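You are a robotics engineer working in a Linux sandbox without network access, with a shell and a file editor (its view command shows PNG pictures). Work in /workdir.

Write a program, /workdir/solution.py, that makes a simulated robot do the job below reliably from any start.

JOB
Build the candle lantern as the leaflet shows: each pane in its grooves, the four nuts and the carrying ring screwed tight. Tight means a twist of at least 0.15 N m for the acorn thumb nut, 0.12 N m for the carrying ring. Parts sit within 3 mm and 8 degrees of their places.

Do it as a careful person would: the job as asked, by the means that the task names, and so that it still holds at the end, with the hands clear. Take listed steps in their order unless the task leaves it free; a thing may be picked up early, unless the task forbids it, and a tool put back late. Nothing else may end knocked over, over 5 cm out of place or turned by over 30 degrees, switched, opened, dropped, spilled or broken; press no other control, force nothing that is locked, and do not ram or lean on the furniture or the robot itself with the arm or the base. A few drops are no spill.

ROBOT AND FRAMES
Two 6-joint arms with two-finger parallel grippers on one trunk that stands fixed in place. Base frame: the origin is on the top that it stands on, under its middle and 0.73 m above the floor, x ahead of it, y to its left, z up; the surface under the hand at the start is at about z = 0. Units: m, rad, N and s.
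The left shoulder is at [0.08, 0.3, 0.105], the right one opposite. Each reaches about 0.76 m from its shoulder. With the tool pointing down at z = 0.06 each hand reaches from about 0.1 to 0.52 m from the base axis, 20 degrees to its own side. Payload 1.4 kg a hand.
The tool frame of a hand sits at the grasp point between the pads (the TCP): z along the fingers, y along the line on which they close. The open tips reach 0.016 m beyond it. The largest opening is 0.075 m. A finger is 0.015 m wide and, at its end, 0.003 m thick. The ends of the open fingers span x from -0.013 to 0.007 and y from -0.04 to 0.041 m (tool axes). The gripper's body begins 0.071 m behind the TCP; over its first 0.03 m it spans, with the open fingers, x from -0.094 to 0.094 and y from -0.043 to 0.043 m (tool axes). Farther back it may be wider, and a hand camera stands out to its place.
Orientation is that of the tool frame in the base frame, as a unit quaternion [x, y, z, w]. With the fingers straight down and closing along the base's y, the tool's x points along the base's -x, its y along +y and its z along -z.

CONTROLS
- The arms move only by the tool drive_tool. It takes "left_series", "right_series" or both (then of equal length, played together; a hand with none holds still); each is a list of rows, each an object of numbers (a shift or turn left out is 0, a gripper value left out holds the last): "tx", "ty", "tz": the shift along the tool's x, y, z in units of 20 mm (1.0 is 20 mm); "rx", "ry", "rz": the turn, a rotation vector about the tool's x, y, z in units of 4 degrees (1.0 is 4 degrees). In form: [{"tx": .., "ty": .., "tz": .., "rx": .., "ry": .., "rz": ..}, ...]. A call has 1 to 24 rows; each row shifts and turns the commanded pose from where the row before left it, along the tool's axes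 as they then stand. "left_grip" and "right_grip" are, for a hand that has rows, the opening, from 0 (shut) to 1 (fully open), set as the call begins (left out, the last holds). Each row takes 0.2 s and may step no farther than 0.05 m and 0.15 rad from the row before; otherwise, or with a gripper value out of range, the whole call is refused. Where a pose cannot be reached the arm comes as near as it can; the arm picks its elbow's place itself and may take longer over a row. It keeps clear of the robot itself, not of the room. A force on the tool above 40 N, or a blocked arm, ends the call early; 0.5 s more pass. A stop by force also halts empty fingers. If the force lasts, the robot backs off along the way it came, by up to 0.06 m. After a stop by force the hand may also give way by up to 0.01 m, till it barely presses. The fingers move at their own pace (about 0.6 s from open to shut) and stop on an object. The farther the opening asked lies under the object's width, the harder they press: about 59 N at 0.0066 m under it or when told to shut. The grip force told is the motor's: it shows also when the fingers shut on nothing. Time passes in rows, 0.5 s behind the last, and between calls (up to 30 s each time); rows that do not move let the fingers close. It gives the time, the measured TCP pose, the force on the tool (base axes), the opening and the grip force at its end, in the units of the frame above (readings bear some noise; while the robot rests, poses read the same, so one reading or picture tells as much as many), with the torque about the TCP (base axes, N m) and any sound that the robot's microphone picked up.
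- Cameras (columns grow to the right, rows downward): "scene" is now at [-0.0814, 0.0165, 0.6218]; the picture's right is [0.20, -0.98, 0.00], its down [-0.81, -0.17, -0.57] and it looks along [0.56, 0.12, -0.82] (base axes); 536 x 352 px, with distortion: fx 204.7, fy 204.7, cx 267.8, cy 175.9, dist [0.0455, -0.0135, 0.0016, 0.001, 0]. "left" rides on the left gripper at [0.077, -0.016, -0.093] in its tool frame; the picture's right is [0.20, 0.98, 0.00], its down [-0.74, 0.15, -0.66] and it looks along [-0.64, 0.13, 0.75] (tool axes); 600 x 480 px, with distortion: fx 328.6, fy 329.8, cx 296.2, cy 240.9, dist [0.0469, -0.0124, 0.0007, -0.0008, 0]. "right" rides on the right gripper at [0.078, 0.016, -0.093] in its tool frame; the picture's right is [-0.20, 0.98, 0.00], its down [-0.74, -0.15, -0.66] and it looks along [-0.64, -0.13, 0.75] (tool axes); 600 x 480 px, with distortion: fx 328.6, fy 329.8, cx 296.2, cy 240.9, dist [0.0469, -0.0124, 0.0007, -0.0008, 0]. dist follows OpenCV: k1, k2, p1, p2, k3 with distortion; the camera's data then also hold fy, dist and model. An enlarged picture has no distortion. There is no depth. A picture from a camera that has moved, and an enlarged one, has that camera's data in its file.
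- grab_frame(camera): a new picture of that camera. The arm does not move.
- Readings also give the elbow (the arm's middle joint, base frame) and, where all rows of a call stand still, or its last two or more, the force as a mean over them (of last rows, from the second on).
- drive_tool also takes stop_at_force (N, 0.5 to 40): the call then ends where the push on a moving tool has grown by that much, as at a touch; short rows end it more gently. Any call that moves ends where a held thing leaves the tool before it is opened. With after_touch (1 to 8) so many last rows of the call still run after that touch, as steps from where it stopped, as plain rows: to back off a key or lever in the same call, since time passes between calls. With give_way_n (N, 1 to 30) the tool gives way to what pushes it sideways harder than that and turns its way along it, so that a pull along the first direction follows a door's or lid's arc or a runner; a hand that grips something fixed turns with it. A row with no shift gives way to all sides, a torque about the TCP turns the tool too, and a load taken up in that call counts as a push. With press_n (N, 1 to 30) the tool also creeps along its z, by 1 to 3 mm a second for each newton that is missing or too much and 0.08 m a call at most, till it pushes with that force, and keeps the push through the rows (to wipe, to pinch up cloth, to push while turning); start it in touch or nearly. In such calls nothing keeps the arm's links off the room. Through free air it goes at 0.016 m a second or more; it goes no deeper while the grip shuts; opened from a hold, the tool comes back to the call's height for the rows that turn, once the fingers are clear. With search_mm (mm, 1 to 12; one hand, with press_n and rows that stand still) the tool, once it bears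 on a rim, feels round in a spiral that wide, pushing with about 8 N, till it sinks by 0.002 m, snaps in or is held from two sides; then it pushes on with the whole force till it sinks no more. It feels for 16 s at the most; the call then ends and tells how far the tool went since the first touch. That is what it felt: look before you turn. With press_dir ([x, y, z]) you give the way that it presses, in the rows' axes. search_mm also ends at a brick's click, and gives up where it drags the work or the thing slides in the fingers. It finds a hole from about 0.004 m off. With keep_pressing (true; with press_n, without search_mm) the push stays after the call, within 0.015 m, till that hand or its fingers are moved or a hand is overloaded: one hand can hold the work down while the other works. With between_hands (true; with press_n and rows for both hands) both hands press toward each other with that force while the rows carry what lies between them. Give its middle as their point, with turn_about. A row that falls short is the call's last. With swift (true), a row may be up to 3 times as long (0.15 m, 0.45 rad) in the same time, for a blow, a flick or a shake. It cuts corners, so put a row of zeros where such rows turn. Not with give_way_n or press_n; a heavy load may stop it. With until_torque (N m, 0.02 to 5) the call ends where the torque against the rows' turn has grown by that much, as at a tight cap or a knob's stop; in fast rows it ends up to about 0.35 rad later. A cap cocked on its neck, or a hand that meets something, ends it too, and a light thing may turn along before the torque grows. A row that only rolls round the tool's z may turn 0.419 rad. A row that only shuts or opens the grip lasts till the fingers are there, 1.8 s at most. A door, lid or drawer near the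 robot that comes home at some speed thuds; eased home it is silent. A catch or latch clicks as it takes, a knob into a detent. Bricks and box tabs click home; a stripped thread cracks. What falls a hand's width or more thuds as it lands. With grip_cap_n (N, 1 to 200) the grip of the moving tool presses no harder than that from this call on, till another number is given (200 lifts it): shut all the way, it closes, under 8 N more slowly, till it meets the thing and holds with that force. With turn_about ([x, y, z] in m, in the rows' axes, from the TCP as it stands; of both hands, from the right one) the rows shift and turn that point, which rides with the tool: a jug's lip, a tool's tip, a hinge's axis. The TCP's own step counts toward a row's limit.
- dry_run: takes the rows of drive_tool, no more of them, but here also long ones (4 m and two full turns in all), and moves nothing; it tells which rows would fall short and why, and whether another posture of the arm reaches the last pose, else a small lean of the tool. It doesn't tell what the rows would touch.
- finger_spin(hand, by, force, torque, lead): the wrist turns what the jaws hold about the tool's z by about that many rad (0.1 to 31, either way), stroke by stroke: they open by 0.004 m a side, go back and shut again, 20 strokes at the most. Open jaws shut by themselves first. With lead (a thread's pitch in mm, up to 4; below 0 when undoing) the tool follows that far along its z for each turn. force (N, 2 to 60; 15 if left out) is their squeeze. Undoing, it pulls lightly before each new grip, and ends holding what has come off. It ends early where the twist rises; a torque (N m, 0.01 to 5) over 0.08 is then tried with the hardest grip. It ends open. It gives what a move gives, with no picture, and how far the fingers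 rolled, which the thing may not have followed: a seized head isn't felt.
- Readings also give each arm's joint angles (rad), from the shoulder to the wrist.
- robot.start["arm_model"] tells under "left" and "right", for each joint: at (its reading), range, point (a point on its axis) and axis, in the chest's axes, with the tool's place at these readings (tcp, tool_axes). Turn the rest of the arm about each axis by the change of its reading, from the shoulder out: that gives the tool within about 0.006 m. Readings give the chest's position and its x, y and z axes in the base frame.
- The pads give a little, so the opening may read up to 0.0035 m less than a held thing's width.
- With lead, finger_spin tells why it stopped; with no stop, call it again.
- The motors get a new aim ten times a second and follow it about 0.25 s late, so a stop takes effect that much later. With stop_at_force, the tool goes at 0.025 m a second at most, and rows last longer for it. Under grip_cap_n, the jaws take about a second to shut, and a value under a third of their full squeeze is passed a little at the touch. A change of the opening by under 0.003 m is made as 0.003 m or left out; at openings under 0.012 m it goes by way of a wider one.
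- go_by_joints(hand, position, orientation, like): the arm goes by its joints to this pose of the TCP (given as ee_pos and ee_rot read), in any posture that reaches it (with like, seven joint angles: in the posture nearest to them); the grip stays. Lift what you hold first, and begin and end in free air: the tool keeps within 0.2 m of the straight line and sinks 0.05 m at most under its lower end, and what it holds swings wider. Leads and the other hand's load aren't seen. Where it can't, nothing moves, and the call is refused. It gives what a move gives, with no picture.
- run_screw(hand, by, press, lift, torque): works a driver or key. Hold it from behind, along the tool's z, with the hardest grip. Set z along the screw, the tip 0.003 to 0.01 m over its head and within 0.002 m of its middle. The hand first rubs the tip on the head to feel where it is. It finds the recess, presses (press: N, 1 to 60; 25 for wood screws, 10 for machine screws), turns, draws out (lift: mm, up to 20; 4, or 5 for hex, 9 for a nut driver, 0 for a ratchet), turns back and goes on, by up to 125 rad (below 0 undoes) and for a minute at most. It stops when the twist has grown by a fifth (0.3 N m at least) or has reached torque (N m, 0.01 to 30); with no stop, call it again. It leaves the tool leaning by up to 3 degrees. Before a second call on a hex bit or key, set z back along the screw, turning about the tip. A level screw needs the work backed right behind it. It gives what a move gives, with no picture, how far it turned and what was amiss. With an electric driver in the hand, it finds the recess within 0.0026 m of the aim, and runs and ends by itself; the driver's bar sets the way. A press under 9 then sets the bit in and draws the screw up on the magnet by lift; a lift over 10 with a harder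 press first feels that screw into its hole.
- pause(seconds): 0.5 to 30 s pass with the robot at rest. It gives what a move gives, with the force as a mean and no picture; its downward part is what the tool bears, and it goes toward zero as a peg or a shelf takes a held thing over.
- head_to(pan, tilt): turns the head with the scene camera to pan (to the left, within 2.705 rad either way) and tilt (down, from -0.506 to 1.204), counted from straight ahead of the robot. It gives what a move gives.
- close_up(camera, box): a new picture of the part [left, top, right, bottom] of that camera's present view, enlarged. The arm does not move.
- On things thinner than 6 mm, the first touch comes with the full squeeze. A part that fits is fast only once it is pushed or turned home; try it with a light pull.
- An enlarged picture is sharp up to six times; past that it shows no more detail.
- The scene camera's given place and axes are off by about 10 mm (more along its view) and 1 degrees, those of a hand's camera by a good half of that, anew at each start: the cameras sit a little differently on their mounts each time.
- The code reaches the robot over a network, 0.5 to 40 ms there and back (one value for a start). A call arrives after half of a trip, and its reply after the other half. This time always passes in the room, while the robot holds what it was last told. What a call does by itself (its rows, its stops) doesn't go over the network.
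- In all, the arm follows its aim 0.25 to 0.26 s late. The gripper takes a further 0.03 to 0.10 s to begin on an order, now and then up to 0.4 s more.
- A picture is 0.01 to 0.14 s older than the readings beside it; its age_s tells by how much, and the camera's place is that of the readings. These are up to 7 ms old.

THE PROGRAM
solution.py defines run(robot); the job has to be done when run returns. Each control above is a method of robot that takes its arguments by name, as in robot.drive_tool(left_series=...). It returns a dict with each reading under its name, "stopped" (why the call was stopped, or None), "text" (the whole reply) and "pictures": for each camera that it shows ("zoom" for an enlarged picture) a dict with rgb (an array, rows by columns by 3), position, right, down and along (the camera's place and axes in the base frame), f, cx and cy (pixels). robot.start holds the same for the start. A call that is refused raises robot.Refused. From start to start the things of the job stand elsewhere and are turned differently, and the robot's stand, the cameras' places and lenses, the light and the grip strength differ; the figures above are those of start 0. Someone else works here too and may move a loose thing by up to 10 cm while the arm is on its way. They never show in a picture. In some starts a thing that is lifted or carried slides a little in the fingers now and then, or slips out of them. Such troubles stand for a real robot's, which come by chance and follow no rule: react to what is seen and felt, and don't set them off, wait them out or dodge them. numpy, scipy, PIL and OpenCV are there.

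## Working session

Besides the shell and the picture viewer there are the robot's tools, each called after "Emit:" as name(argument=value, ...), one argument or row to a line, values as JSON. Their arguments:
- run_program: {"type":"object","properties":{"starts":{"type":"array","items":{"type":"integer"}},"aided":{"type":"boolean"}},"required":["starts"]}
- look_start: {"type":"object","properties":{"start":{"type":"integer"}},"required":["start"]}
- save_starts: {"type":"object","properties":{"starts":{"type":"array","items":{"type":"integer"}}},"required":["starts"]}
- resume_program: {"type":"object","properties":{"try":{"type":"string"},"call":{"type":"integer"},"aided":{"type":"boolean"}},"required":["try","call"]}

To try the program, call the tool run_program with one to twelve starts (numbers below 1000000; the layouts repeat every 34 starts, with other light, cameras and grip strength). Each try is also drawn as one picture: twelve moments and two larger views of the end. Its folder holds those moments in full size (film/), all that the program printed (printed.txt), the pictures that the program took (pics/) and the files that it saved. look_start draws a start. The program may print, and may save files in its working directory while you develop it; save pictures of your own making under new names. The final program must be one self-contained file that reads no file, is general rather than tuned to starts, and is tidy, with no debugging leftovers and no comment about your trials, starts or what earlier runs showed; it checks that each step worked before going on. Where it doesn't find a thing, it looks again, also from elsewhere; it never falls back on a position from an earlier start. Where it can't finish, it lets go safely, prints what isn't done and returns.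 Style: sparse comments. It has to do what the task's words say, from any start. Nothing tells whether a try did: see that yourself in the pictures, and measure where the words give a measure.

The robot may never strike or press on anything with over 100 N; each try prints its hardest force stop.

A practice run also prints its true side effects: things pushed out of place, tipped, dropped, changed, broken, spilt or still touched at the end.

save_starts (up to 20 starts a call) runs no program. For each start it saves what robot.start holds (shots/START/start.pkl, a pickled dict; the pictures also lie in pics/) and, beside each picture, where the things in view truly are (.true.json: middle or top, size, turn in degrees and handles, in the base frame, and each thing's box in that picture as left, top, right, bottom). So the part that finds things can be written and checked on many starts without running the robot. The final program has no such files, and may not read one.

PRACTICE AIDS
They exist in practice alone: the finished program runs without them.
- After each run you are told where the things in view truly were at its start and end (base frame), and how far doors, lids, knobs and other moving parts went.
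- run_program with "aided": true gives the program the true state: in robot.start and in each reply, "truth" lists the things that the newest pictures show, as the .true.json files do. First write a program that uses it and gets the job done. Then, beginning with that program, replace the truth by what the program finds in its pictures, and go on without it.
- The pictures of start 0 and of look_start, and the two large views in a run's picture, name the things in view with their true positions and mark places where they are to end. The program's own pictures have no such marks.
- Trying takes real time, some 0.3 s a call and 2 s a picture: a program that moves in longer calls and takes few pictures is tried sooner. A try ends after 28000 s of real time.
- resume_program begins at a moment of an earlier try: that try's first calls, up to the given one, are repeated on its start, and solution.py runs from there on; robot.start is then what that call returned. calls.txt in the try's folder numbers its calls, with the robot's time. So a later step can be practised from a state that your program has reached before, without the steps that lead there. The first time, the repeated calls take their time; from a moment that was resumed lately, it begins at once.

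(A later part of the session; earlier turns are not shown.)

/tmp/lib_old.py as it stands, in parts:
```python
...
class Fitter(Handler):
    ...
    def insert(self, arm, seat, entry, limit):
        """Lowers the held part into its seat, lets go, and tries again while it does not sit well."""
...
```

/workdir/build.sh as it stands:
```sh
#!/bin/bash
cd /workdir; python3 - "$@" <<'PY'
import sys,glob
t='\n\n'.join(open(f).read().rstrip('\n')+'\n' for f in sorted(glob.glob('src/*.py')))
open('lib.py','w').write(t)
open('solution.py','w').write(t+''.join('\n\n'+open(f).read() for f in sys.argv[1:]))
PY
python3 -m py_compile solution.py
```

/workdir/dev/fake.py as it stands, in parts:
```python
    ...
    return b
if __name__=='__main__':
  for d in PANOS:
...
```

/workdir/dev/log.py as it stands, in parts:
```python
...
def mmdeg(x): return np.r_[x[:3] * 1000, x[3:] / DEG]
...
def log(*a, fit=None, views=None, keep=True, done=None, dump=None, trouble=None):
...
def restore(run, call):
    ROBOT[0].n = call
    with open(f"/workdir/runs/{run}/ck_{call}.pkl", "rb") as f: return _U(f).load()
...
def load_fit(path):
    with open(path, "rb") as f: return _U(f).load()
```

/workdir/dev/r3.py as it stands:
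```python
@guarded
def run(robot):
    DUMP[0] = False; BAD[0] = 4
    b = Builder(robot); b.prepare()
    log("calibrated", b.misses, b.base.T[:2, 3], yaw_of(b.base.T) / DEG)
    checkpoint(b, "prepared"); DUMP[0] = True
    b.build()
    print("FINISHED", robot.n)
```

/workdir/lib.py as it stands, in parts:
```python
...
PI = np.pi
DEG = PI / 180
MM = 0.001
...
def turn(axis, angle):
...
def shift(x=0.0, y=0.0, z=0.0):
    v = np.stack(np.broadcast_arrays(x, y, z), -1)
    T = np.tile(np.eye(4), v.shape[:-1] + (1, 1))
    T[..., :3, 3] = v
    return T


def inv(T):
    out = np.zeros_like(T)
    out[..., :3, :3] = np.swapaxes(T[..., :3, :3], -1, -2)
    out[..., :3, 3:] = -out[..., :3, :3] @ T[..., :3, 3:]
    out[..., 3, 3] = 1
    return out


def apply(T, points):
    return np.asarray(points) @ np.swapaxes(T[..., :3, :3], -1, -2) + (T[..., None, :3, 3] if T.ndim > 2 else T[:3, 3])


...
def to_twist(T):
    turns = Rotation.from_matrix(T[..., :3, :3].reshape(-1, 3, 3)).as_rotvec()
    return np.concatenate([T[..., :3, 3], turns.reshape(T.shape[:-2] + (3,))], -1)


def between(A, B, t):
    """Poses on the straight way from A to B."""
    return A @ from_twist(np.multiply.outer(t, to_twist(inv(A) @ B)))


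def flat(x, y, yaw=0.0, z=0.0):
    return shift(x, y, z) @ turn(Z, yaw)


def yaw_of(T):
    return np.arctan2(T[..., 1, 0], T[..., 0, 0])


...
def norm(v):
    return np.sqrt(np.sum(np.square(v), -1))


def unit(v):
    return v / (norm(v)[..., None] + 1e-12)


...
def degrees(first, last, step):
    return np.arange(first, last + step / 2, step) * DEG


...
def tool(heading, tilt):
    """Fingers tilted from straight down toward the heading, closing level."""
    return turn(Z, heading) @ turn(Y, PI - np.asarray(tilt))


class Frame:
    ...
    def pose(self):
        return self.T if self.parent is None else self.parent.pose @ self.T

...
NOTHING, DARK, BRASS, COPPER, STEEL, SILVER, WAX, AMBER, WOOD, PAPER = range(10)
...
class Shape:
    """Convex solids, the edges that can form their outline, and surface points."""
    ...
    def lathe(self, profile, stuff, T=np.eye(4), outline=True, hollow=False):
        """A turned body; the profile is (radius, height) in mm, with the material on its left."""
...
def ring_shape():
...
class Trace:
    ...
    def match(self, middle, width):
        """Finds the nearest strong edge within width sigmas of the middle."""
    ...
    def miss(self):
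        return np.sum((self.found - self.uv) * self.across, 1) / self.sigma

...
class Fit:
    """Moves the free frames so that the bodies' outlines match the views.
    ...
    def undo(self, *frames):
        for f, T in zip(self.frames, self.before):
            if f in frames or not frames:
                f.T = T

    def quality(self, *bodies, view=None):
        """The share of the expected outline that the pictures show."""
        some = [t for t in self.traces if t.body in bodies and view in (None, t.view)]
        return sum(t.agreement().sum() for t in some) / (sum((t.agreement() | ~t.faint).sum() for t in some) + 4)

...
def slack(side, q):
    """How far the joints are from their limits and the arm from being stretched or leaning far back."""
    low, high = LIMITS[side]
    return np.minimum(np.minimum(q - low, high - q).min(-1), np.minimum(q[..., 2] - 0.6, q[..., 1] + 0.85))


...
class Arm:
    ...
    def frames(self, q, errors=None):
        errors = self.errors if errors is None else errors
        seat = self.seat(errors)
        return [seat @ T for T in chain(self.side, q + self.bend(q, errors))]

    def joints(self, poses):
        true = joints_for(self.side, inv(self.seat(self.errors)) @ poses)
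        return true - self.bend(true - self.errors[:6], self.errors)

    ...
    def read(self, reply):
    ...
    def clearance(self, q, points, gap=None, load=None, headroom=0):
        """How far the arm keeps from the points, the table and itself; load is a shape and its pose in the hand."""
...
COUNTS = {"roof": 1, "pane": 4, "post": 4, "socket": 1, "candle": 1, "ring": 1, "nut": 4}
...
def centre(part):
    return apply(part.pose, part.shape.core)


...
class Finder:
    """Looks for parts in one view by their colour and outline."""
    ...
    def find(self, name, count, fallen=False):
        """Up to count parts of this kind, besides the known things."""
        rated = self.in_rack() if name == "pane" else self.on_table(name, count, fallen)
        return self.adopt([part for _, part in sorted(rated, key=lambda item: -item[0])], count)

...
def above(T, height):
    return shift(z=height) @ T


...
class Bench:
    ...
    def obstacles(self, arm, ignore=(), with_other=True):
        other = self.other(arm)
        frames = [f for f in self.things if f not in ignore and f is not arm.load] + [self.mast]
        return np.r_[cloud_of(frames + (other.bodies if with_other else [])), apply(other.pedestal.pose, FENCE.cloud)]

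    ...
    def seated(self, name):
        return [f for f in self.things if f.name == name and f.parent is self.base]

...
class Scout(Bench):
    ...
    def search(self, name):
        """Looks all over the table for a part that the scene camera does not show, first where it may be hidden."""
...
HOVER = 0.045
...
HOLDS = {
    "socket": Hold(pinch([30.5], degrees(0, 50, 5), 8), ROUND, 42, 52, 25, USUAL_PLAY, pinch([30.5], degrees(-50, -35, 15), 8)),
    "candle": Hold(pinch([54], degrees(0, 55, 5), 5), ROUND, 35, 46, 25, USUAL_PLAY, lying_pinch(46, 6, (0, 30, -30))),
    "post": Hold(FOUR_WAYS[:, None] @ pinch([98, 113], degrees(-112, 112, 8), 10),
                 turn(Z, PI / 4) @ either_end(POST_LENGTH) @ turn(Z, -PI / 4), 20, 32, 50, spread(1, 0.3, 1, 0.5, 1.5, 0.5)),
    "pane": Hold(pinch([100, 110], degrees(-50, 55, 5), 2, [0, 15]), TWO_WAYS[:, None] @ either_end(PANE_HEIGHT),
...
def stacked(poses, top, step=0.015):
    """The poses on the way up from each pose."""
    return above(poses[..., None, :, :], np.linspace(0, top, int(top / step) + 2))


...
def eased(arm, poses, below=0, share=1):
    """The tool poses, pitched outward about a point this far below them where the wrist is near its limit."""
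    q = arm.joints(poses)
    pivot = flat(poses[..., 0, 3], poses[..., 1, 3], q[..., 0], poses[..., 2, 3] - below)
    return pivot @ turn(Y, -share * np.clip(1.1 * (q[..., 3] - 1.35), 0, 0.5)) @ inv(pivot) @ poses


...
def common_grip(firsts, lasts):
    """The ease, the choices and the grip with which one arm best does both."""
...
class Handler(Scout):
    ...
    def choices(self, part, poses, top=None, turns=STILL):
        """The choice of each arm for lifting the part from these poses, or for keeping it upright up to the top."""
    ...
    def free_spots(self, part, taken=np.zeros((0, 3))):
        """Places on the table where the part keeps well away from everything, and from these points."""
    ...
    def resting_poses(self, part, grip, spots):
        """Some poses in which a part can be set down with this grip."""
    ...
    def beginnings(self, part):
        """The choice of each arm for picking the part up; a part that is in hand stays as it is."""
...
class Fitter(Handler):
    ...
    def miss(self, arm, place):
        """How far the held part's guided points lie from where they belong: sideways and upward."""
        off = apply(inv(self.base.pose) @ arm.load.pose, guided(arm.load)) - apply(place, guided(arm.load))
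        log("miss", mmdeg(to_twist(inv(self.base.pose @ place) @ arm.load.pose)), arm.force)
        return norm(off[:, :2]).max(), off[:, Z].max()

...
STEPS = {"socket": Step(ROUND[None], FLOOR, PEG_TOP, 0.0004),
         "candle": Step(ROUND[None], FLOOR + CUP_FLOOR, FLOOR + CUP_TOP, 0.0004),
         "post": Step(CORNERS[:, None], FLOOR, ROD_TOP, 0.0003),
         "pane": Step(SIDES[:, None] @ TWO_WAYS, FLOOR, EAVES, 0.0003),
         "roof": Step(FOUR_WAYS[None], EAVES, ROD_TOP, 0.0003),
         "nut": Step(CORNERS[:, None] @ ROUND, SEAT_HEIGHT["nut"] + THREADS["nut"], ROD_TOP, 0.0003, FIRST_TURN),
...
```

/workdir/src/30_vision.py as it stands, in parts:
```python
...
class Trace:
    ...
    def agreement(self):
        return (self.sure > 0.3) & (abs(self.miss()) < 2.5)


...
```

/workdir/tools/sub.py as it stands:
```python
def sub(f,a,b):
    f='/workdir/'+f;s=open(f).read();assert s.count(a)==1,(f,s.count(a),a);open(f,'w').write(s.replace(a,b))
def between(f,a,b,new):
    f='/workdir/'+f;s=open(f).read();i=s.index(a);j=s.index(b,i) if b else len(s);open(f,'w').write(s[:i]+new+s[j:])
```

View /tmp/m.png

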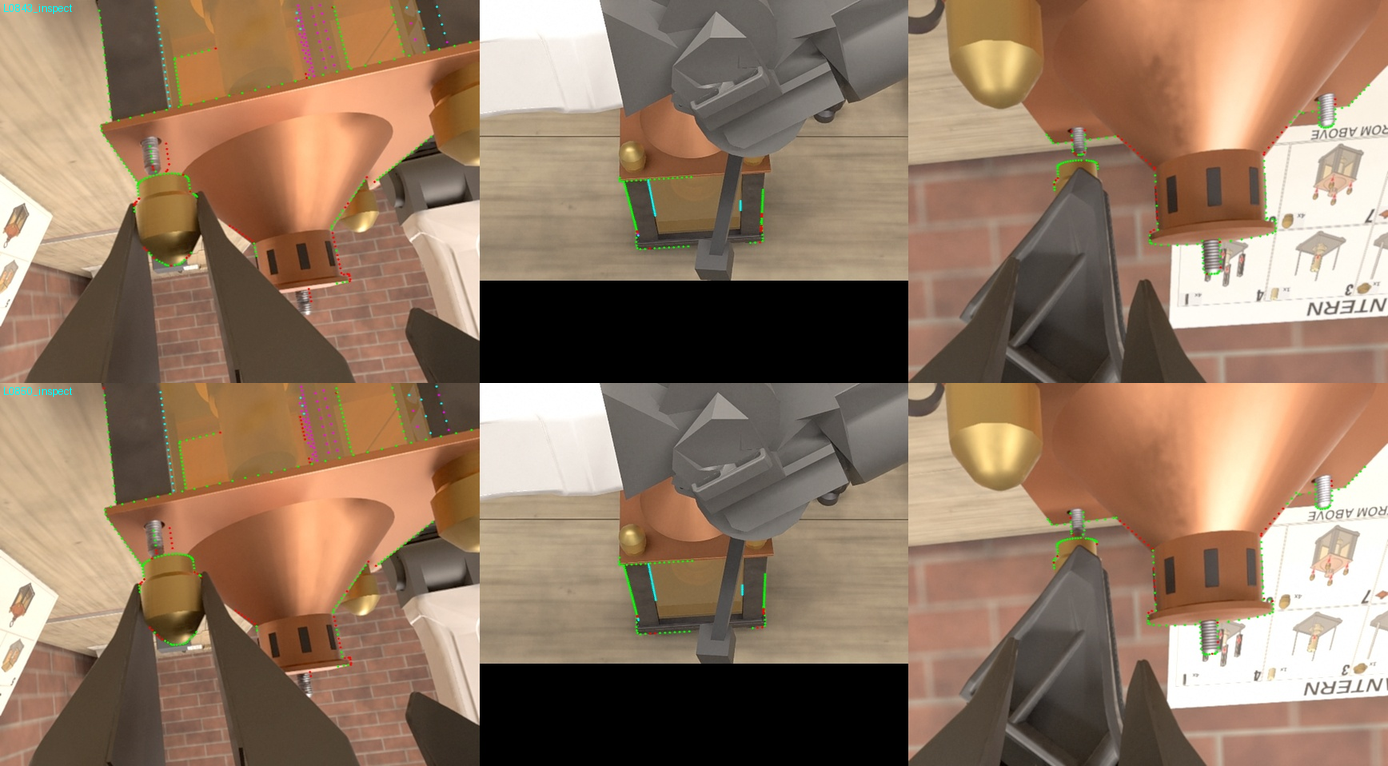

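```bash
cd /workdir; cat > dev/y4.py <<'E'
exec(open("lib.py").read()); exec(open("dev/log.py").read())
class R: pass
ROBOT[0]=R()
import glob, re, os
for d in sorted(glob.glob("runs/043_start*")):
    cks = sorted(int(re.search(r"ck_(\d+)", f).group(1)) for f in glob.glob(d + "/ck_*.pkl"))
    out = []; posts = []
    for c in cks[3:]:
        b = restore(os.path.basename(d), c)
        for name in ("roof", "post"):
            for f in b.seated(name):
                off = to_twist(inv(STEPS[name].seats.reshape(-1,4,4)) @ f.T); off = off[norm(off).argmin()]
                if name == "roof": out.append(mmdeg(off))
                else: posts.append(mmdeg(off))
    if out: print(d[5:], " ".join(f"{norm(o[:2]):.1f}/{o[5]:.1f}" for o in out), "| max", abs(np.array(out)).max(0), "posts", abs(np.array(posts)).max(0))
E
python3 dev/y4.py
```

```text
043_start35 0.8/-0.2 0.8/-0.1 0.6/0.1 0.6/0.6 0.5/0.6 1.8/1.1 1.8/1.2 2.8/0.1 2.6/0.1 3.1/0.5 3.1/0.3 3.1/0.3 | max [1.97 2.89 1.   0.38 0.45 1.21] posts [1.98 3.15 1.13 1.19 1.19 7.82]
043_start37 0.5/-0.1 0.2/-0.1 0.4/-0.0 0.6/-0.3 0.6/-0.2 1.1/-0.3 1.1/-0.3 0.9/-0.1 0.8/-0.2 0.6/-0.1 0.5/0.0 0.5/0.0 | max [0.6  1.13 0.79 0.1  0.22 0.3 ] posts [1.81 3.11 0.76 0.55 0.81 4.93]
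043_start40 0.8/-0.1 0.9/0.0 0.8/0.0 1.1/-0.0 1.2/-0.0 0.9/-0.1 0.9/0.0 1.1/0.0 1.1/0.1 1.1/0.1 | max [0.56 1.23 0.94 0.4  0.18 0.11] posts [2.09 1.45 0.7  0.51 0.68 2.23]
043_start42 0.4/-0.1 0.7/-0.2 1.4/-0.0 0.8/-0.3 0.8/-0.2 0.7/0.3 0.6/-0.1 1.2/0.0 1.2/0.0 1.2/0.0 | max [1.09 1.2  0.86 0.18 0.13 0.27] posts [1.3  1.48 0.71 0.35 0.4  2.62]
043_start43 1.3/-0.3 1.2/-0.4 0.8/-0.2 1.2/-0.2 2.3/0.0 1.9/0.2 2.1/0.0 1.5/-0.1 2.0/-0.2 2.5/-0.1 2.7/-2.1 | max [1.98 2.37 1.03 0.36 0.34 2.07] posts [ 1.7   2.16  1.4   0.59  0.58 20.55]
043_start45 1.1/-0.4 1.0/-0.4 1.5/0.1 1.1/-0.4 1.4/-0.3 1.2/-0.3 1.3/-0.3 0.9/-0.3 1.0/-0.4 1.2/-0.3 1.1/-0.3 1.1/-0.3 | max [1.04 1.47 0.72 0.2  0.22 0.41] posts [1.08 1.84 0.93 0.49 0.8  4.05]
043_start46 0.7/0.5 1.2/0.3 1.9/0.3 1.2/0.3 0.9/0.4 1.3/0.1 1.3/0.1 0.8/0.1 0.7/0.1 1.1/0.2 1.0/0.2 1.0/0.2 | max [1.15 1.78 0.61 0.23 0.29 0.46] posts [2.43 3.03 1.44 0.88 0.88 3.77]
043_start48 1.1/0.1 1.3/0.1 1.3/0.0 0.6/-0.0 0.8/0.2 1.1/0.1 1.0/0.1 1.0/-0.1 1.1/-0.1 1.3/0.1 1.1/-0.0 1.1/-0.0 | max [1.27 0.59 0.99 0.19 0.16 0.2 ] posts [1.67 1.51 0.86 0.62 0.39 1.9 ]
043_start49 1.2/-0.2 1.1/-0.1 1.0/0.0 1.6/-0.1 1.7/-0.2 1.1/-0.2 1.2/-0.2 1.4/-0.2 1.4/-0.1 0.8/-0.1 0.9/-0.6 0.9/-0.6 | max [1.59 1.13 0.66 0.18 0.14 0.6 ] posts [2.62 1.67 0.82 0.81 0.59 7.78]
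043_start53 0.9/-0.1 0.8/-0.3 0.9/-0.1 0.7/-0.2 0.9/-0.1 1.0/-0.2 1.0/-0.2 1.4/-0.6 1.4/-0.1 1.3/-0.2 1.4/-0.1 1.4/-0.1 | max [1.32 0.97 0.43 0.24 0.16 0.56] posts [ 1.94  2.12  0.7   0.57  0.8  11.22]
```

```bash
cd /workdir; cat > dev/y5.py <<'E'
exec(open("lib.py").read()); exec(open("dev/log.py").read())
class R: pass
ROBOT[0]=R()
import glob, re, os
fits = []
for d in sorted(glob.glob("runs/043_start*")):
    for l in open(d + "/log.txt"):
        m = re.match(r"\[(\d+) c\d+ \S+ \S+\] locate nut (\S+)", l)
        if m and float(m.group(2)) > 0.44 and os.path.exists(f"{d}/F{int(m.group(1)):04d}.pkl"): fits.append(f"{d}/F{int(m.group(1)):04d}.pkl")
fits = fits[::3]; print(len(fits))
data = [load_fit(f) for f in fits]
data = [(v, g, fr, [o for o in ot if o.name in ("finger", "nut", "roof")]) for v, g, fr, ot in data]
def run(profile):
    s = Shape(0.0012).lathe(profile, BRASS); qs = []; rows = []; xs = []
    for views, groups, free, others in data:
        groups[0][0].shape = s
        fit = Fit(views, groups, free, others, searches=(1,))
        qs.append(fit.quality(groups[0][0]))
        for t in fit.traces:
            t.match(0, 5)
            ok = t.sure > 0.4
            mm = t.miss() * t.sigma / norm(t.slope) * 1000
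            rows.append(np.c_[np.hypot(*t.rows[:, :2].T) * 1000, t.rows[:, 2] * 1000, mm][ok])
        hand = fit.frames[-1]
        ray = unit(centre(groups[0][0]) - views[0].frame.pose[:3, 3]); d1 = norm(centre(groups[0][0]) - views[0].frame.pose[:3, 3])
        fit.undo(); xs.append(d1 / norm(centre(groups[0][0]) - views[0].frame.pose[:3, 3]))
    rows = np.vstack(rows)
    print(profile, "\n mean q", np.mean(qs).round(3), "low", np.sort(qs)[:5], "depth ratio", np.mean(xs).round(4))
    for a, b in zip([-1, 0.5, 4.9, 6.9, 7.1, 10, 13, 16, 19.2, 19.4, 21, 22.5, 24, 25.5, 26.5, 27.5, 28.5], [0.5, 4.9, 6.9, 7.1, 10, 13, 16, 19.2, 19.4, 21, 22.5, 24, 25.5, 26.5, 27.5, 28.5, 31]):
        m = rows[(rows[:, 1] > a) & (rows[:, 1] <= b)]
        if len(m) > 20: print(f"  z{b}: {np.median(m[:, 2]):.2f}±{np.percentile(abs(m[:, 2] - np.median(m[:, 2])), 68):.2f}", end="")
    print()
import sys
for p in sys.argv[1:]: run(eval(p))
E
python3 dev/y5.py "[(0, 0), (9.05, 0), (9.05, 5), (11.05, 7), (11.05, 19.3), (6.1, 26), (2.5, 28.7), (0, 29)]" "[(0, 0), (9.15, 0), (9.15, 5), (11.2, 7), (11.2, 19.3), (9.2, 22.8), (6.3, 26.2), (2.6, 28.8), (0, 29.2)]"
```

```text
64
[(0, 0), (9.05, 0), (9.05, 5), (11.05, 7), (11.05, 19.3), (6.1, 26), (2.5, 28.7), (0, 29)] 
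 mean q 0.782 low [0.42 0.62 0.65 0.7  0.71] depth ratio 1.002
  z0.5: 0.11±0.20  z4.9: -0.05±0.20  z7.1: -0.24±0.24  z10: -0.08±0.09  z13: -0.07±0.09  z16: -0.06±0.09  z19.2: -0.08±0.09  z19.4: -0.09±0.16  z21: 0.00±0.10  z22.5: 0.04±0.09  z24: 0.07±0.08  z25.5: 0.10±0.08  z26.5: 0.11±0.11  z27.5: 0.15±0.16  z28.5: -0.01±0.15  z31: -0.21±0.16
[(0, 0), (9.15, 0), (9.15, 5), (11.2, 7), (11.2, 19.3), (9.2, 22.8), (6.3, 26.2), (2.6, 28.8), (0, 29.2)] 
 mean q 0.776 low [0.43 0.66 0.69 0.7  0.71] depth ratio 1.0141
  z0.5: 0.07±0.15  z4.9: -0.04±0.16  z7.1: -0.33±0.27  z10: -0.11±0.12  z13: -0.07±0.09  z16: -0.07±0.09  z19.2: -0.08±0.10  z19.4: -0.07±0.16  z21: 0.05±0.15  z22.5: -0.02±0.14  z24: -0.15±0.12  z25.5: 0.03±0.11  z26.5: 0.17±0.13  z27.5: 0.30±0.19  z28.5: 0.13±0.14  z31: -0.01±0.10
```

```bash
cd /workdir; cat > /tmp/e.py <<'E'
import sys; sys.path.insert(0, "/workdir/tools")
from sub import *
sub("src/30_vision.py", "return (self.sure > 0.3) & (abs(self.miss()) < 2.5)", "return (self.sure > 0.3) & (abs(self.miss()) < np.maximum(2.5, 0.4 * MM * norm(self.slope) / self.sigma))")
E
python3 /tmp/e.py; ./build.sh dev/log.py dev/r3.py; python3 dev/y5.py "[(0, 0), (9.05, 0), (9.05, 5), (11.05, 7), (11.05, 19.3), (6.1, 26), (2.5, 28.7), (0, 29)]" "[(0, 0), (9.1, 0), (9.1, 5), (11.03, 7.6), (11.03, 19.3), (6.3, 26), (2.5, 28.55), (0, 28.8)]"; ls runs/043_start40/{V,ck}* runs/043_start42/{V,ck}* | tr '\n' ' '; cat src/50_detect.py | sed -n 1,60p
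```

```text
64
[(0, 0), (9.05, 0), (9.05, 5), (11.05, 7), (11.05, 19.3), (6.1, 26), (2.5, 28.7), (0, 29)] 
 mean q 0.828 low [0.43 0.69 0.72 0.73 0.74] depth ratio 1.002
  z0.5: 0.11±0.20  z4.9: -0.05±0.20  z7.1: -0.24±0.24  z10: -0.08±0.09  z13: -0.07±0.09  z16: -0.06±0.09  z19.2: -0.08±0.09  z19.4: -0.09±0.16  z21: 0.00±0.10  z22.5: 0.04±0.09  z24: 0.07±0.08  z25.5: 0.10±0.08  z26.5: 0.11±0.11  z27.5: 0.15±0.16  z28.5: -0.01±0.15  z31: -0.21±0.16
[(0, 0), (9.1, 0), (9.1, 5), (11.03, 7.6), (11.03, 19.3), (6.3, 26), (2.5, 28.55), (0, 28.8)] 
 mean q 0.895 low [0.46 0.79 0.81 0.81 0.82] depth ratio 1.0011
  z0.5: 0.09±0.19  z4.9: -0.09±0.23  z6.9: -0.11±0.35  z10: -0.09±0.14  z13: -0.06±0.09  z16: -0.06±0.09  z19.2: -0.07±0.10  z19.4: -0.07±0.15  z21: 0.02±0.10  z22.5: 0.04±0.08  z24: 0.03±0.06  z25.5: 0.03±0.06  z26.5: 0.06±0.10  z27.5: 0.17±0.12  z28.5: 0.04±0.11  z31: -0.10±0.13
runs/043_start40/V0731.pkl runs/043_start40/V0753.pkl runs/043_start40/V0775.pkl runs/043_start40/V0797.pkl runs/043_start40/V0819.pkl runs/043_start40/V0841.pkl runs/043_start40/V0863.pkl runs/043_start40/ck_1073.pkl runs/043_start40/ck_1153.pkl runs/043_start40/ck_1155.pkl runs/043_start40/ck_121.pkl runs/043_start40/ck_173.pkl runs/043_start40/ck_233.pkl runs/043_start40/ck_298.pkl runs/043_start40/ck_363.pkl runs/043_start40/ck_414.pkl runs/043_start40/ck_456.pkl runs/043_start40/ck_514.pkl runs/043_start40/ck_571.pkl runs/043_start40/ck_602.pkl runs/043_start40/ck_634.pkl runs/043_start40/ck_64.pkl runs/043_start40/ck_714.pkl runs/043_start40/ck_746.pkl runs/043_start40/ck_825.pkl runs/043_start40/ck_862.pkl runs/043_start40/ck_93.pkl runs/043_start40/ck_946.pkl runs/043_start42/V0151.pkl runs/043_start42/V0172.pkl runs/043_start42/V0198.pkl runs/043_start42/V0508.pkl runs/043_start42/V0801.pkl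 runs/043_start42/V0830.pkl runs/043_start42/V0831.pkl runs/043_start42/V0856.pkl runs/043_start42/V0916.pkl runs/043_start42/V0922.pkl runs/043_start42/V0923.pkl runs/043_start42/V0938.pkl runs/043_start42/V0953.pkl runs/043_start42/V0969.pkl runs/043_start42/V0985.pkl runs/043_start42/V1001.pkl runs/043_start42/V1016.pkl runs/043_start42/V1033.pkl runs/043_start42/ck_1015.pkl runs/043_start42/ck_1098.pkl runs/043_start42/ck_1234.pkl runs/043_start42/ck_1315.pkl runs/043_start42/ck_1317.pkl runs/043_start42/ck_179.pkl runs/043_start42/ck_233.pkl runs/043_start42/ck_309.pkl runs/043_start42/ck_364.pkl runs/043_start42/ck_417.pkl runs/043_start42/ck_458.pkl runs/043_start42/ck_529.pkl runs/043_start42/ck_595.pkl runs/043_start42/ck_64.pkl runs/043_start42/ck_663.pkl runs/043_start42/ck_704.pkl runs/043_start42/ck_739.pkl runs/043_start42/ck_822.pkl runs/043_start42/ck_846.pkl runs/043_start42/ck_91.pkl runs/043_start42/ck_923.pkl # ----------------------------------------------------------- finding things

def toppled(name, *angles):
    turns = turn(X, np.array(angles) * DEG)
    return shift(z=-apply(turns, SHAPES[name].corners)[..., Z].min(1)) @ turns


WORKSPACE = np.array(list(itertools.product((-0.1, 0.66), (-0.66, 0.66), (0, 0.1))))
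STILL = np.eye(4)[None]
ROUND = turn(Z, degrees(0, 345, 15))
FOUR_WAYS = ROUND[::6]
TWO_WAYS = ROUND[::12]
COUNTS = {"roof": 1, "pane": 4, "post": 4, "socket": 1, "candle": 1, "ring": 1, "nut": 4}
# How each thing stands on the table, in all the turns that change its look, and how small parts lie after a fall.
RESTS = {"base": turn(Z, degrees(0, 85, 5)), "roof": turn(Z, degrees(0, 85, 5)), "rack": turn(Z, degrees(0, 355, 5)),
         "post": turn(Z, degrees(-90, 85, 5)) @ shift(-POST_LENGTH / 2, 0, POST_HALF) @ turn(Y, PI / 2) @ turn(Z, PI),
         "socket": STILL, "candle": STILL, "nut": STILL, "ring": ROUND[:12]}
TOPPLED = {"socket": toppled("socket", 50.5), "candle": toppled("candle", 90),
           "nut": toppled("nut", 90, 121), "ring": toppled("ring", 100.5)}
# How a pane comes to rest over its slot: straight, cocked, or leaning on a neighbour.
FALLEN = np.r_[STILL, shift(z=0.012) @ turn(Y, degrees(-16, 16, 32)), shift(z=0.021) @ turn(X, degrees(-24, 24, 48))]
IN_SLOT = spread(0.7, 0.4, 0.1, 2.5, 0.2, 0.3)


def table_grid(step):
    return np.column_stack(grid(*(np.arange(WORKSPACE[0, k], WORKSPACE[-1, k], step) for k in (X, Y)), [0.0]))


def quadratic(u, v):
    return np.stack([1 + 0 * u, u, v, u * u, u * v, v * v], -1)


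def freedom(part, mm, deg):
    """The twists by which the pose of a resting part may be off."""
    if part.name == "pane":
        return spread(mm, mm, 0.1, 2.5, 0.1, deg) if part.parent else spread(mm, mm, mm, deg, deg, deg)
    return np.kron(np.eye(2), part.pose[:3, :3].T) * spread(mm, mm, 0.1, 0.1, 0.1, deg)


def centre(part):
    return apply(part.pose, part.shape.core)


def is_toppled(part):
    return part.name in TOPPLED and part.parent is None and lean_of(part.T) > 0.5


def empty_slots(rack, panes):
    slots = rack.pose @ np.array(SLOTS)
    return slots[[all(norm(centre(f) - apply(T, f.shape.core)) > 0.02 for f in panes) for T in slots]]


class Finder:
    """Looks for parts in one view by their colour and outline."""

    def __init__(self, view, known):
        self.view, self.known = view, list(known)
        logs = np.log(cv2.GaussianBlur(view.rgb.astype(np.float32), (0, 0), 0.8) + 10)
        floor = self.in_sight(table_grid(0.01))
        if len(floor) < 20:
```

```bash
cd /workdir; cat > /tmp/e.py <<'E'
import sys; sys.path.insert(0, "/workdir/tools")
from sub import *
between("src/20_shapes.py", '    "nut": Shape(0.0012)', '    "ring": ring_shape()', '''    "nut": Shape(0.0012).lathe([(0, 0), (9.1, 0), (9.1, 5), (11.03, 7.6), (11.03, 19.3), (6.3, 26), (2.5, 28.6),
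                                (0, 28.8)], BRASS),
''')
E
python3 /tmp/e.py; tail -6 src/20_shapes.py; cat tools/sub.py; ./build.sh dev/log.py dev/r3.py; cat > dev/y6.py <<'E'
exec(open("lib.py").read()); exec(open("dev/log.py").read())
class R: pass
ROBOT[0]=R()
def state(run, ck, V):
    b = restore(run, ck)
    view, bodies, part = load_fit(f"runs/{run}/V{V:04d}.pkl")
    b.things = [f for f in bodies if f.name in (*COUNTS, "base", "rack", "leaflet")]
    b.base = [f for f in b.things if f.name == "base"][0]
    for found in Finder(view, [f for f in bodies if f is not part]).find(part.name, 1, True): part.T = found.T
    b.lost[part.name] = part
    return b, part
if __name__ == "__main__":
  for run, ck, V in (("043_start40", 946, 731), ("043_start42", 1098, 938)):
    b, part = state(run, ck, V)
    print(run, "base", b.base.T[:2, 3], yaw_of(b.base.T) / DEG, "part", centre(part), part.pose[:3, Z], "in base", apply(inv(b.base.T), centre(part)))
    print([(f.name, f.pose[:2, 3]) for f in b.things if f.parent is None])
    for c in b.beginnings(part): print(c.arm.name, c.ease)
E
python3 dev/y6.py; sed -n 60,212p src/50_detect.py
```

```text
    "rack": Shape(0.006).box((-0.06, 0.06), (-0.085, 0.085), (0, 0.03), WOOD),
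    "roof": roof_shape(),
    "nut": Shape(0.0012).lathe([(0, 0), (9.1, 0), (9.1, 5), (11.03, 7.6), (11.03, 19.3), (6.3, 26), (2.5, 28.6),
                                (0, 28.8)], BRASS),
    "ring": ring_shape(),
}
def sub(f,a,b):
    f='/workdir/'+f;s=open(f).read();assert s.count(a)==1,(f,s.count(a),a);open(f,'w').write(s.replace(a,b))
def between(f,a,b,new):
    f='/workdir/'+f;s=open(f).read();i=s.index(a);j=s.index(b,i) if b else len(s);open(f,'w').write(s[:i]+new+s[j:])
043_start40 base [ 0.28 -0.12] 38.035095870906176 part [ 0.53 -0.33  0.01] [ 0.49 -0.87  0.  ] in base [ 0.07 -0.32  0.01]
[('leaflet', array([0.59, 0.14])), ('base', array([ 0.28, -0.12])), ('rack', array([ 0.32, -0.39])), ('ring', array([ 0.13, -0.06])), ('nut', array([ 0.52, -0.32]))]
left [0. 0. 0. 0. 0. 0. 0. 0. 0. 0. 0. 0. 0. 0. 0. 0. 0. 0. 0. 0. 0. 0. 0. 0. 0. 0. 0. 0. 0. 0. 0. 0. 0. 0. 0. 0. 0. 0. 0. 0. 0. 0. 0.]
right [0.   0.   0.   0.   0.   0.   0.   0.   0.   0.   0.   0.   0.   0.   0.5  0.   0.   0.   0.42 0.37 0.38 0.39 0.36 0.   0.   0.   0.   0.   0.   0.   0.41 0.37 0.38 0.38 0.33 0.   0.   0.   0.   0.   0.   0.   0.  ]
043_start42 base [ 0.28 -0.08] 67.13478085766049 part [ 0.37 -0.14  0.01] [-0.  0.  1.] in base [-0.02 -0.1   0.01]
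[('leaflet', array([0.6 , 0.12])), ('base', array([ 0.28, -0.08])), ('rack', array([ 0.3 , -0.37])), ('ring', array([ 0.24, -0.22])), ('nut', array([ 0.37, -0.14]))]
left [0. 0. 0. 0. 0. 0. 0. 0. 0. 0. 0. 0. 0. 0. 0. 0. 0. 0. 0. 0. 0. 0. 0. 0. 0. 0. 0. 0. 0. 0. 0. 0. 0. 0. 0. 0. 0. 0. 0. 0. 0. 0. 0.]
right [0. 0. 0. 0. 0. 0. 0. 0. 0. 0. 0. 0. 0. 0. 0. 0. 0. 0. 0. 0. 0. 0. 0. 0. 0. 0. 0. 0. 0. 0. 0. 0. 0. 0. 0. 0. 0. 0. 0. 0. 0. 0. 0.]
        if len(floor) < 20:
            raise Trouble("the table is out of sight")
        uv = view.project(floor)
        seen, terms = view.sample(uv[None], logs)[0], quadratic(*(uv / view.size - 0.5).T)
        off = seen - np.median(seen, 0)
        for tolerance in (0.2, 0.12, 0.1):
            weighted = terms.T / (1 + np.sum(off ** 2, 1) / tolerance ** 2) ** 2
            surface = np.linalg.solve(weighted @ terms + np.diag([0, 1, 1, 3, 3, 3]), weighted @ seen)
            off = seen - terms @ surface
        table = quadratic(*np.meshgrid(*[np.linspace(-0.5, 0.5, 40)] * 2)) @ surface
        r, g, b = np.moveaxis(logs - cv2.resize(table.astype(np.float32), view.size), 2, 0)
        light, red, yellow = (r + g + b) / 3, r - g, g - b
        self.maps = {DARK: ramp(-light, 0, 0.35) * ramp(-yellow, 0.02, 0.11),
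                     COPPER: ramp(red, 0.12, 0.26) * ramp(red - yellow, -0.08, 0.04),
                     BRASS: ramp(yellow, 0.08, 0.24) * ramp(yellow - red, -0.05, 0.07),
                     WAX: ramp(light - 2 * red, 0.1, 0.3) * ramp(-red, -0.02, 0.03)}
        self.maps[AMBER] = self.maps[BRASS]

    @property
    def eye(self):
        return self.view.frame.pose[:3, 3]

    def shows(self, points, image=None):
        """Which points are in plain view, and bright in the image if one is given."""
        local = apply(inv(self.view.frame.pose), points)
        uv = self.view.pixel(local)
        keep = (local[:, 2] > 0.04) & self.view.inside(uv)
        if image is not None:
            keep[keep] = image[tuple(np.rint(uv[keep]).astype(int).T[::-1])] > 0.35
        points, solids = points[keep], Solids(self.known, self.known, None)
        first = [solids.cast(self.eye, part)[0] for part in np.array_split(points, len(points) // 1500 + 1)]
        keep[keep] = np.concatenate(first) > norm(points - self.eye)
        return keep

    def in_sight(self, points, image=None):
        return points[self.shows(points, image)]

    def guesses(self, shape, rests, count):
        """The poses at which the picture best shows the shape's material inside its outline and none outside."""
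        stuff, anchor = shape.stuff[0], shape.core
        image, size = self.maps[stuff], norm(np.ptp(shape.corners, axis=0))
        step = np.clip(size / 40, 0.0015, 0.004)
        seeds = self.in_sight(table_grid(step) + [0, 0, apply(rests[0], anchor)[2]], cv2.blur(image, (5, 5)))
        cells = np.unique(np.floor(seeds / 0.06), axis=0, return_inverse=True)[1].ravel()
        found = []
        for cell in np.unique(cells):
            points = seeds[cells == cell]
            if len(points) < 6:
                continue
            middle, uv = points.mean(0), np.rint(self.view.project(points)).astype(np.int32)
            for rest in rests:
                body = Frame("guess", shift(*middle - apply(rest, anchor)) @ rest, shape=shape)
                bands = self.bands(body, max(step, 0.0018)) - self.view.project(middle)
                index = np.clip(uv[:, None, None] + np.rint(bands).astype(np.int32), 0, self.view.size - 1)
                score = image[index[..., 1], index[..., 0]].mean(2) @ [1, -1]
                found.append((score.max(), shift(*points[score.argmax()] - middle) @ body.T))
        best = []
        for score, T in sorted(found, key=lambda item: -item[0]):
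            if score > 0.3 and len(best) < count and all(norm(apply(T, anchor) - apply(B, anchor)) > 0.018 for _, B in best):
                best.append((score, T))
        return best

    def bands(self, body, width):
        rows, _, faint = visible_outline(body, self.eye, Solids([body], clear=None))
        rows = rows[(rows[:, 9] == body.shape.stuff[0]) & ~faint]
        if body.shape.stuff[0] == WAX:  # in the shade it looks like the table
            height = apply(body.T, rows[:, :3])[:, 2]
            rows = rows[height > 0.45 * height.max()]
        rows = rows[np.linspace(0, len(rows) - 1, 50).astype(int)]
        points, R = apply(body.T, rows[:, :3]), body.T[:3, :3]
        across = unit(np.cross(rows[:, 3:6] @ R.T, points - self.eye))
        across *= width * np.sign(np.sum(across * (rows[:, 6:9] @ R.T), 1))[:, None]
        return self.view.project(np.array([points - across, points + across]))

    def confirm(self, parts, free):
        fit = Fit([self.view], [parts], free, self.known, [1])
        return fit.quality(*parts)

    def is_new(self, part):
        """Whether the part lies apart from all known things."""
        return all(norm(centre(f) - centre(part)) > 0.018 and f.shape.distance(apply(inv(f.pose), centre(part))) > 0.003
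                   for f in self.known)

    def adopt(self, parts, count):
        """Makes the first parts known that are new, so many at most."""
        first = len(self.known)
        for part in parts:
            if len(self.known) < first + count and self.is_new(part):
                self.known.append(part)
        return self.known[first:]

    def on_table(self, name, count, fallen):
        """Rated sightings of a kind of part on the table."""
        shape = SHAPES[name]
        for k, rests in enumerate([RESTS[name]] + [ROUND @ T for T in TOPPLED.get(name, ()) if fallen]):
            for (score, T), flip in itertools.product(self.guesses(shape, rests, count + 3), TWO_WAYS if k else STILL):
                middle = shift(*apply(T, shape.core))
                part = Frame(name, middle @ flip @ inv(middle) @ T, shape=shape)
                quality = self.confirm([part], {part: freedom(part, 3, 10 if k else 4)})
                log("guess", name, k, score, quality, centre(part)[:2], yaw_of(part.T) / DEG)
                if quality > 0.5 and score + quality > 1.15:
                    yield 0.5 * score + quality - 0.03 * bool(k), part

    def in_rack(self):
        """Rated sightings of panes that have fallen back into the rack, one for each slot at most."""
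        for rack in [f for f in self.known if f.name == "rack"]:
            for slot in empty_slots(rack, [f for f in self.known if f.name == "pane"]):
                panes = [Frame("pane", slot @ T, shape=SHAPES["pane"]) for T in FALLEN]
                qualities = [self.confirm([pane], {pane: spread(5, 2, 2, 3, 2.5, 1.5)}) for pane in panes]
                log("guess", "pane", np.array(qualities), mmdeg(to_twist(inv(slot) @ panes[np.argmax(qualities)].T)))
                if max(qualities) > 0.5:
                    yield max(qualities), panes[np.argmax(qualities)]

    def find(self, name, count, fallen=False):
        """Up to count parts of this kind, besides the known things."""
        rated = self.in_rack() if name == "pane" else self.on_table(name, count, fallen)
        return self.adopt([part for _, part in sorted(rated, key=lambda item: -item[0])], count)

    def find_rack(self, slots, earlier):
        """The rack, by the panes that stand in these slots, and those panes."""
        loaded = Shape()
        for T in slots:
            loaded.solid(apply(T, SHAPES["pane"].corners), AMBER, cloud=False)
        loaded.solid(SHAPES["rack"].corners, WOOD, False, False)
        best, found = 0, []
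        for score, T in [(0.45, f.T) for f in earlier] + (self.guesses(loaded, RESTS["rack"], 3) if slots else []):
            rack = Frame("rack", T, shape=SHAPES["rack"])
            panes = [Frame("pane", slot, rack, SHAPES["pane"]) for slot in slots]
            quality = self.confirm([rack] + panes, {rack: freedom(rack, 4, 3), **{pane: IN_SLOT for pane in panes}})
            log("guess", "rack", score, quality, rack.T[:2, 3])
            if score + quality > 1 and quality > best:
                best, found = quality, [rack] + panes
        self.known += found
        return found

    def find_leaflet(self):
        """A wall that rises from the near edge of the big white sheet."""
        white = cv2.morphologyEx(np.uint8(self.maps[WAX] > 0.5), cv2.MORPH_CLOSE, np.ones((7, 7)))
        points = table_grid(0.004)
        points = self.in_sight(points[points[:, 0] > 0.4], cv2.morphologyEx(white, cv2.MORPH_OPEN, np.ones((9, 9))))
        edge = np.array([points[points[:, 1] == y][0] for y in np.unique(points[:, 1])])
        if len(edge) < 25:
            return []
        a, b = edge[:-20], edge[20:]
        normals = unit(np.cross(b - a, [0, 0, 1]))
        on_line = abs(np.einsum("kij,kj->ki", edge - a[:, None], normals)) < 0.005
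        k = on_line.sum(1).argmax()
        ends = edge[on_line[k]][[0, -1]]
        half = norm(ends[1] - ends[0]) / 2 + 0.015
        corners = [(x + 0.15 * z, y, z) for x in (0, 0.1) for y in (-half, half) for z in (0, 0.3)]
        pose = flat(*ends.mean(0)[:2], np.arctan2(normals[k, 1], normals[k, 0]))
        self.known.append(Frame("leaflet", pose, shape=Shape().solid(corners, PAPER, outline=False)))
        return self.known[-1:]
```

```bash
cd /workdir; cat > dev/y7.py <<'E'
__name__ = "x"; exec(open("dev/y6.py").read())
b, part = state("043_start42", 1098, 938)
np.set_printoptions(precision=1, linewidth=250)
c = part.pose[:3, 3]
for arm in b.arms:
  for lean in (0, 20, -20):
    print(arm.name, "lean", lean)
    heads = degrees(-150, 150, 15)
    print("   ", " ".join(f"{h/DEG:6.0f}" for h in heads))
    for tilt in (0, 20, 40, 50, 60, 70):
        T = shift(*c) @ shift(z=0.015) @ turn(Z, heads) @ turn(X, lean * DEG) @ tool(0, tilt * DEG) @ shift(z=-0.007)
        q = arm.joints(T); s = slack(arm.side, q)
        room = arm.clearance(q, b.obstacles(arm, [part], False), 0.032, headroom=0.008)
        q2 = arm.joints(eased(arm, above(T, HOVER))); room2 = arm.clearance(q2, b.obstacles(arm, [part], False), 0.032, headroom=0.008)
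        print(f"{tilt:3d}", " ".join(f"{r*1000:3.0f}/{r2*1000:2.0f}"[-6:] if x > 0.06 else "     ." for r, r2, x in zip(room, room2, s)))
E
python3 dev/y7.py
```

```text
left lean 0
      -150   -135   -120   -105    -90    -75    -60    -45    -30    -15      0     15     30     45     60     75     90    105    120    135    150
  0      .      .      .      .      .      .      .      .      .      .      .      .      .      .      .      .      .      .      .      .      .
 20      .      .      .      .      . 12/-11 10/-11 14/-11 11/-11      .      .      .      .      .      .      .      .      .      .      .      .
 40      .      .  -8/-6 29/-11 35/-11 44/-11 45/-28 56/-46 61/-48 49/-35 47/-17 47/-35      .      .      .      .      .      .      .      .      .
 50      .      .  -8/-4 -28/-9 45/-11 51/-11 56/-25 58/-61 57/-61 59/-50 46/-23 44/-25      .      .      .      .      .      .      .      .      .
 60      .      . -25/-4 -25/-9 28/-18 45/-26 58/-34 61/-58 59/-61 59/-41 55/-26 32/-18      .      .      .      .      .      .      .      .      .
 70      .      . -48/-3 48/-11 48/-23 48/-31 57/-51 58/-49 61/-54 61/-59 57/-46 48/-18      .      .      .      .      .      .      .      .      .
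left lean 20
      -150   -135   -120   -105    -90    -75    -60    -45    -30    -15      0     15     30     45     60     75     90    105    120    135    150
  0 53/-41 44/-25 48/-25      .      .      .      .      .      .      .      .      .      .      .      .      .      .      .      .      .      .
 20 32/-11 35/-21 45/-32 46/-32 39/-18 41/-19 51/-13      .      .      .      .      .      .      .      .      .      .      .      .      .      .
 40 18/-11 37/-11 49/-11 42/-15 58/-38 59/-56 59/-56 56/-42 41/-26 37/-19      .      .      .      .      .      .      .      .      .      .      .
 50      . -12/-9 32/-13 49/-17 56/-25 59/-52 61/-61 61/-50 56/-26 44/-21      .      .      .      .      .      .      .      .      .      .      .
 60      . 34/-11 34/-18 34/-25 48/-32 61/-37 56/-58 61/-51 61/-49 50/-31 34/-16      .      .      .      .      .      .      .      .      .      .
 70      . 55/-11 55/-11 55/-21 55/-28 58/-51 61/-57 61/-55 61/-58 55/-53 55/-18      .      .      .      .      .      .      .      .      .      .
left lean -20
      -150   -135   -120   -105    -90    -75    -60    -45    -30    -15      0     15     30     45     60     75     90    105    120    135    150
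  0      .      .      .      .      .      .      .      .      .      . -6/-12 -18/-5 -27/-8 41/-11 37/-18      .      .      .      .      .      .
 20      .      .      .      .      .      .      . -8/-11 24/-11 24/-14 31/-15 38/-25 48/-35 44/-35      .      .      .      .      .      .      .
 40      .      .      .      .   2/-2 -22/-9 41/-12 48/-11 48/-18 59/-49 55/-59 61/-55 50/-32      .      .      .      .      .      .      .      .
 50      .      .      .  -1/ 5  -5/-2 21/-12 41/-15 56/-18 59/-35 59/-59 59/-61 59/-33 55/-20      .      .      .      .      .      .      .      .
 60      .      .      . -23/ 1 -23/-9 23/-17 35/-27 61/-32 61/-51 61/-61 61/-47 54/-39 35/-23      .      .      .      .      .      .      .      .
 70      .      .      . -44/-4 44/-11 44/-20 44/-29 56/-59 61/-56 61/-56 61/-61 61/-47      .      .      .      .      .      .      .      .      .
right lean 0
      -150   -135   -120   -105    -90    -75    -60    -45    -30    -15      0     15     30     45     60     75     90    105    120    135    150
  0      .      .      .      .  -2/-7 -13/-4 -14/-4  -6/-9 -5/-16 -6/-16  -8/-9 -13/-5  -7/-3  -1/-5   0/-9  -9/-9 -13/-9 -22/-9 29/-13 26/-13      .
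 20      .      .      .      .      . -8/-11 10/-12 12/-11 15/-11 15/-11 18/-14 18/-10 18/-11 18/-11 15/-10 -12/-8  -9/-7 -10/-6 -11/-6 -11/-8      .
 40      .      .      .      .      .      . 44/-31 54/-37 57/-44 47/-33 44/-17 41/-18 37/-13 20/-11 -11/-9  -7/-6  -7/-4  -7/-1  -4/-0      .      .
 50      .      .      .      .      .      . 55/-35 59/-58 58/-61 61/-50 49/-27 34/-25 24/-18 11/-11 10/-11  -4/-4  -3/ 0  -2/ 3      .      .      .
 60      .      .      .      .      .      .      . 59/-48 61/-56 59/-58 61/-25 30/-18 25/-11 25/-11 -25/-9 -25/-4 -25/ 4 -25/ 6      .      .      .
 70      .      .      .      .      .      .      . 59/-58 57/-55 59/-61 56/-40 48/-18 48/-11 48/-11 -48/-7 -48/-3 -48/-3      .      .      .      .
right lean 20
      -150   -135   -120   -105    -90    -75    -60    -45    -30    -15      0     15     30     45     60     75     90    105    120    135    150
  0      .      .      .      . 34/-11 14/-11 -6/-15 -7/-15 -5/-11 -15/-6  -5/-5   1/-0   8/ 8   8/12   8/ 8   7/-2  -7/-7  -9/-7 11/-11 24/-15 34/-20
 20      .      .      .      .      . 48/-19 48/-13 41/-12 26/-14 20/-14 -2/-10   3/-0   5/ 0   7/ 4   7/ 8   7/13   5/ 5  -0/-6  -3/-7      .      .
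 40      .      .      .      .      .      . 59/-51 55/-40 44/-26 34/-19 27/-11 11/-11 -13/-9  -1/-3   6/ 5   7/14   7/18   7/ 9      .      .      .
 50      .      .      .      .      .      .      . 56/-61 58/-41 41/-21 20/-15 11/-11 11/-10  -6/-5  -1/ 4  -1/14  -1/20  -1/15      .      .      .
 60      .      .      .      .      .      .      . 59/-51 59/-61 58/-27 24/-14 23/-11 23/-11 23/-10 -23/ 4 -23/12 -23/10 -23/11      .      .      .
 70      .      .      .      .      .      .      .      . 61/-59 59/-48 44/-14 44/-11 -44/-8 44/-15 -44/ 1 -44/ 1 -44/ 1      .      .      .      .
right lean -20
      -150   -135   -120   -105    -90    -75    -60    -45    -30    -15      0     15     30     45     60     75     90    105    120    135    150
  0      .      .      .      .   8/ 6   8/ 4  -8/-9 -14/-9 10/-12 -6/-10 13/-10 14/-13 -27/-8 31/-11 37/-22 51/-37 54/-41 48/-37 42/-23 48/-23      .
 20      .      .      .      .      .      . -7/-11 12/-14 -10/-6 -24/-8 29/-13 39/-29 44/-34 44/-33 42/-20 51/-11 48/-17 40/-18 23/-14      .      .
 40      .      .      .      .      .      .      . 44/-14 45/-22 59/-51 59/-57 61/-51 47/-33 37/-25 31/-23 23/-15 11/-11 11/-11 -11/-9      .      .
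 50      .      .      .      .      .      .      . 55/-18 61/-39 59/-59 57/-59 61/-44 51/-20 27/-20 17/-15 12/-11 12/-11 -12/-7      .      .      .
 60      .      .      .      .      .      .      . 51/-34 61/-48 59/-52 59/-56 57/-33 34/-23 34/-11 34/-11 34/-11 -34/-8 -34/-5      .      .      .
 70      .      .      .      .      .      .      . 55/-51 59/-54 62/-55 59/-61 55/-37 55/-15 55/-11 55/-10 55/-10 55/-10      .      .      .      .
```

```bash
cd /workdir; cat > dev/y8.py <<'E'
__name__ = "x"; exec(open("dev/y6.py").read())
b, part = state("043_start40", 946, 731)
hold = HOLDS["nut"]; spots = b.free_spots(part); print(len(spots))
first = b.beginnings(part)[1]
x, y, _ = b.rng.choice(spots, 30).T
upright = b.choices(part, flat(x, y, b.rng.uniform(-PI, PI, len(x))))
for c in upright: print("upright", c.arm.name, c.ease)
for k in np.argsort(-first.ease)[:8]:
    poses = b.resting_poses(part, hold.grips[k], spots)
    ease = b.ease(first.arm, stacked(poses @ hold.grips[k], HOVER, 0.025), hold.gap, [part])
    good = np.flatnonzero(ease > 0.2)
    onward = [common_grip(b.choices(part, poses[i] @ hold.symmetry), upright)[0] for i in good]
    print(k, round(first.ease[k], 2), hold.grips[k][:3, Z], "ok", len(good), "upright", np.sum(poses[good, 2, 2] > 0.9), np.sort(onward)[::-1][:8])
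E
python3 dev/y8.py
```

```text
309
upright left [1.17 1.15 1.13 1.11 1.1  1.09 1.09 1.09 1.11 0.88 0.   0.   0.   0.   0.   0.   0.   0.   0.   0.   0.   0.   0.   0.   0.   0.   0.   0.   0.   0.   0.   0.   0.   0.   0.   0.   0.   0.   0.   0.   0.   0.   0.  ]
upright right [1.17 1.14 1.13 1.11 1.09 1.09 1.09 1.09 1.1  0.88 0.   0.   0.   0.   0.   0.   0.   0.   0.   0.   0.   0.   0.   0.   0.   0.   0.   0.   0.   0.   0.   0.   0.   0.   0.   0.   0.   0.   0.   0.   0.   0.   0.  ]
14 0.5 [0.91 0.   0.42] ok 16 upright 0 [0. 0. 0. 0. 0. 0. 0. 0.]
18 0.42 [-0.91  0.    0.42] ok 10 upright 0 [0. 0. 0. 0. 0. 0. 0. 0.]
30 0.41 [0.91 0.24 0.35] ok 15 upright 0 [0. 0. 0. 0. 0. 0. 0. 0.]
21 0.39 [ 1. -0.  0.] ok 20 upright 0 [0. 0. 0. 0. 0. 0. 0. 0.]
20 0.38 [ 0.96  0.16 -0.23] ok 15 upright 0 [0. 0. 0. 0. 0. 0. 0. 0.]
32 0.38 [-0.96 -0.16 -0.23] ok 23 upright 0 [0. 0. 0. 0. 0. 0. 0. 0.]
33 0.38 [-1. -0. -0.] ok 12 upright 0 [0. 0. 0. 0. 0. 0. 0. 0.]
31 0.37 [-0.85 -0.3  -0.43] ok 28 upright 0 [0. 0. 0. 0. 0. 0. 0. 0.]
```

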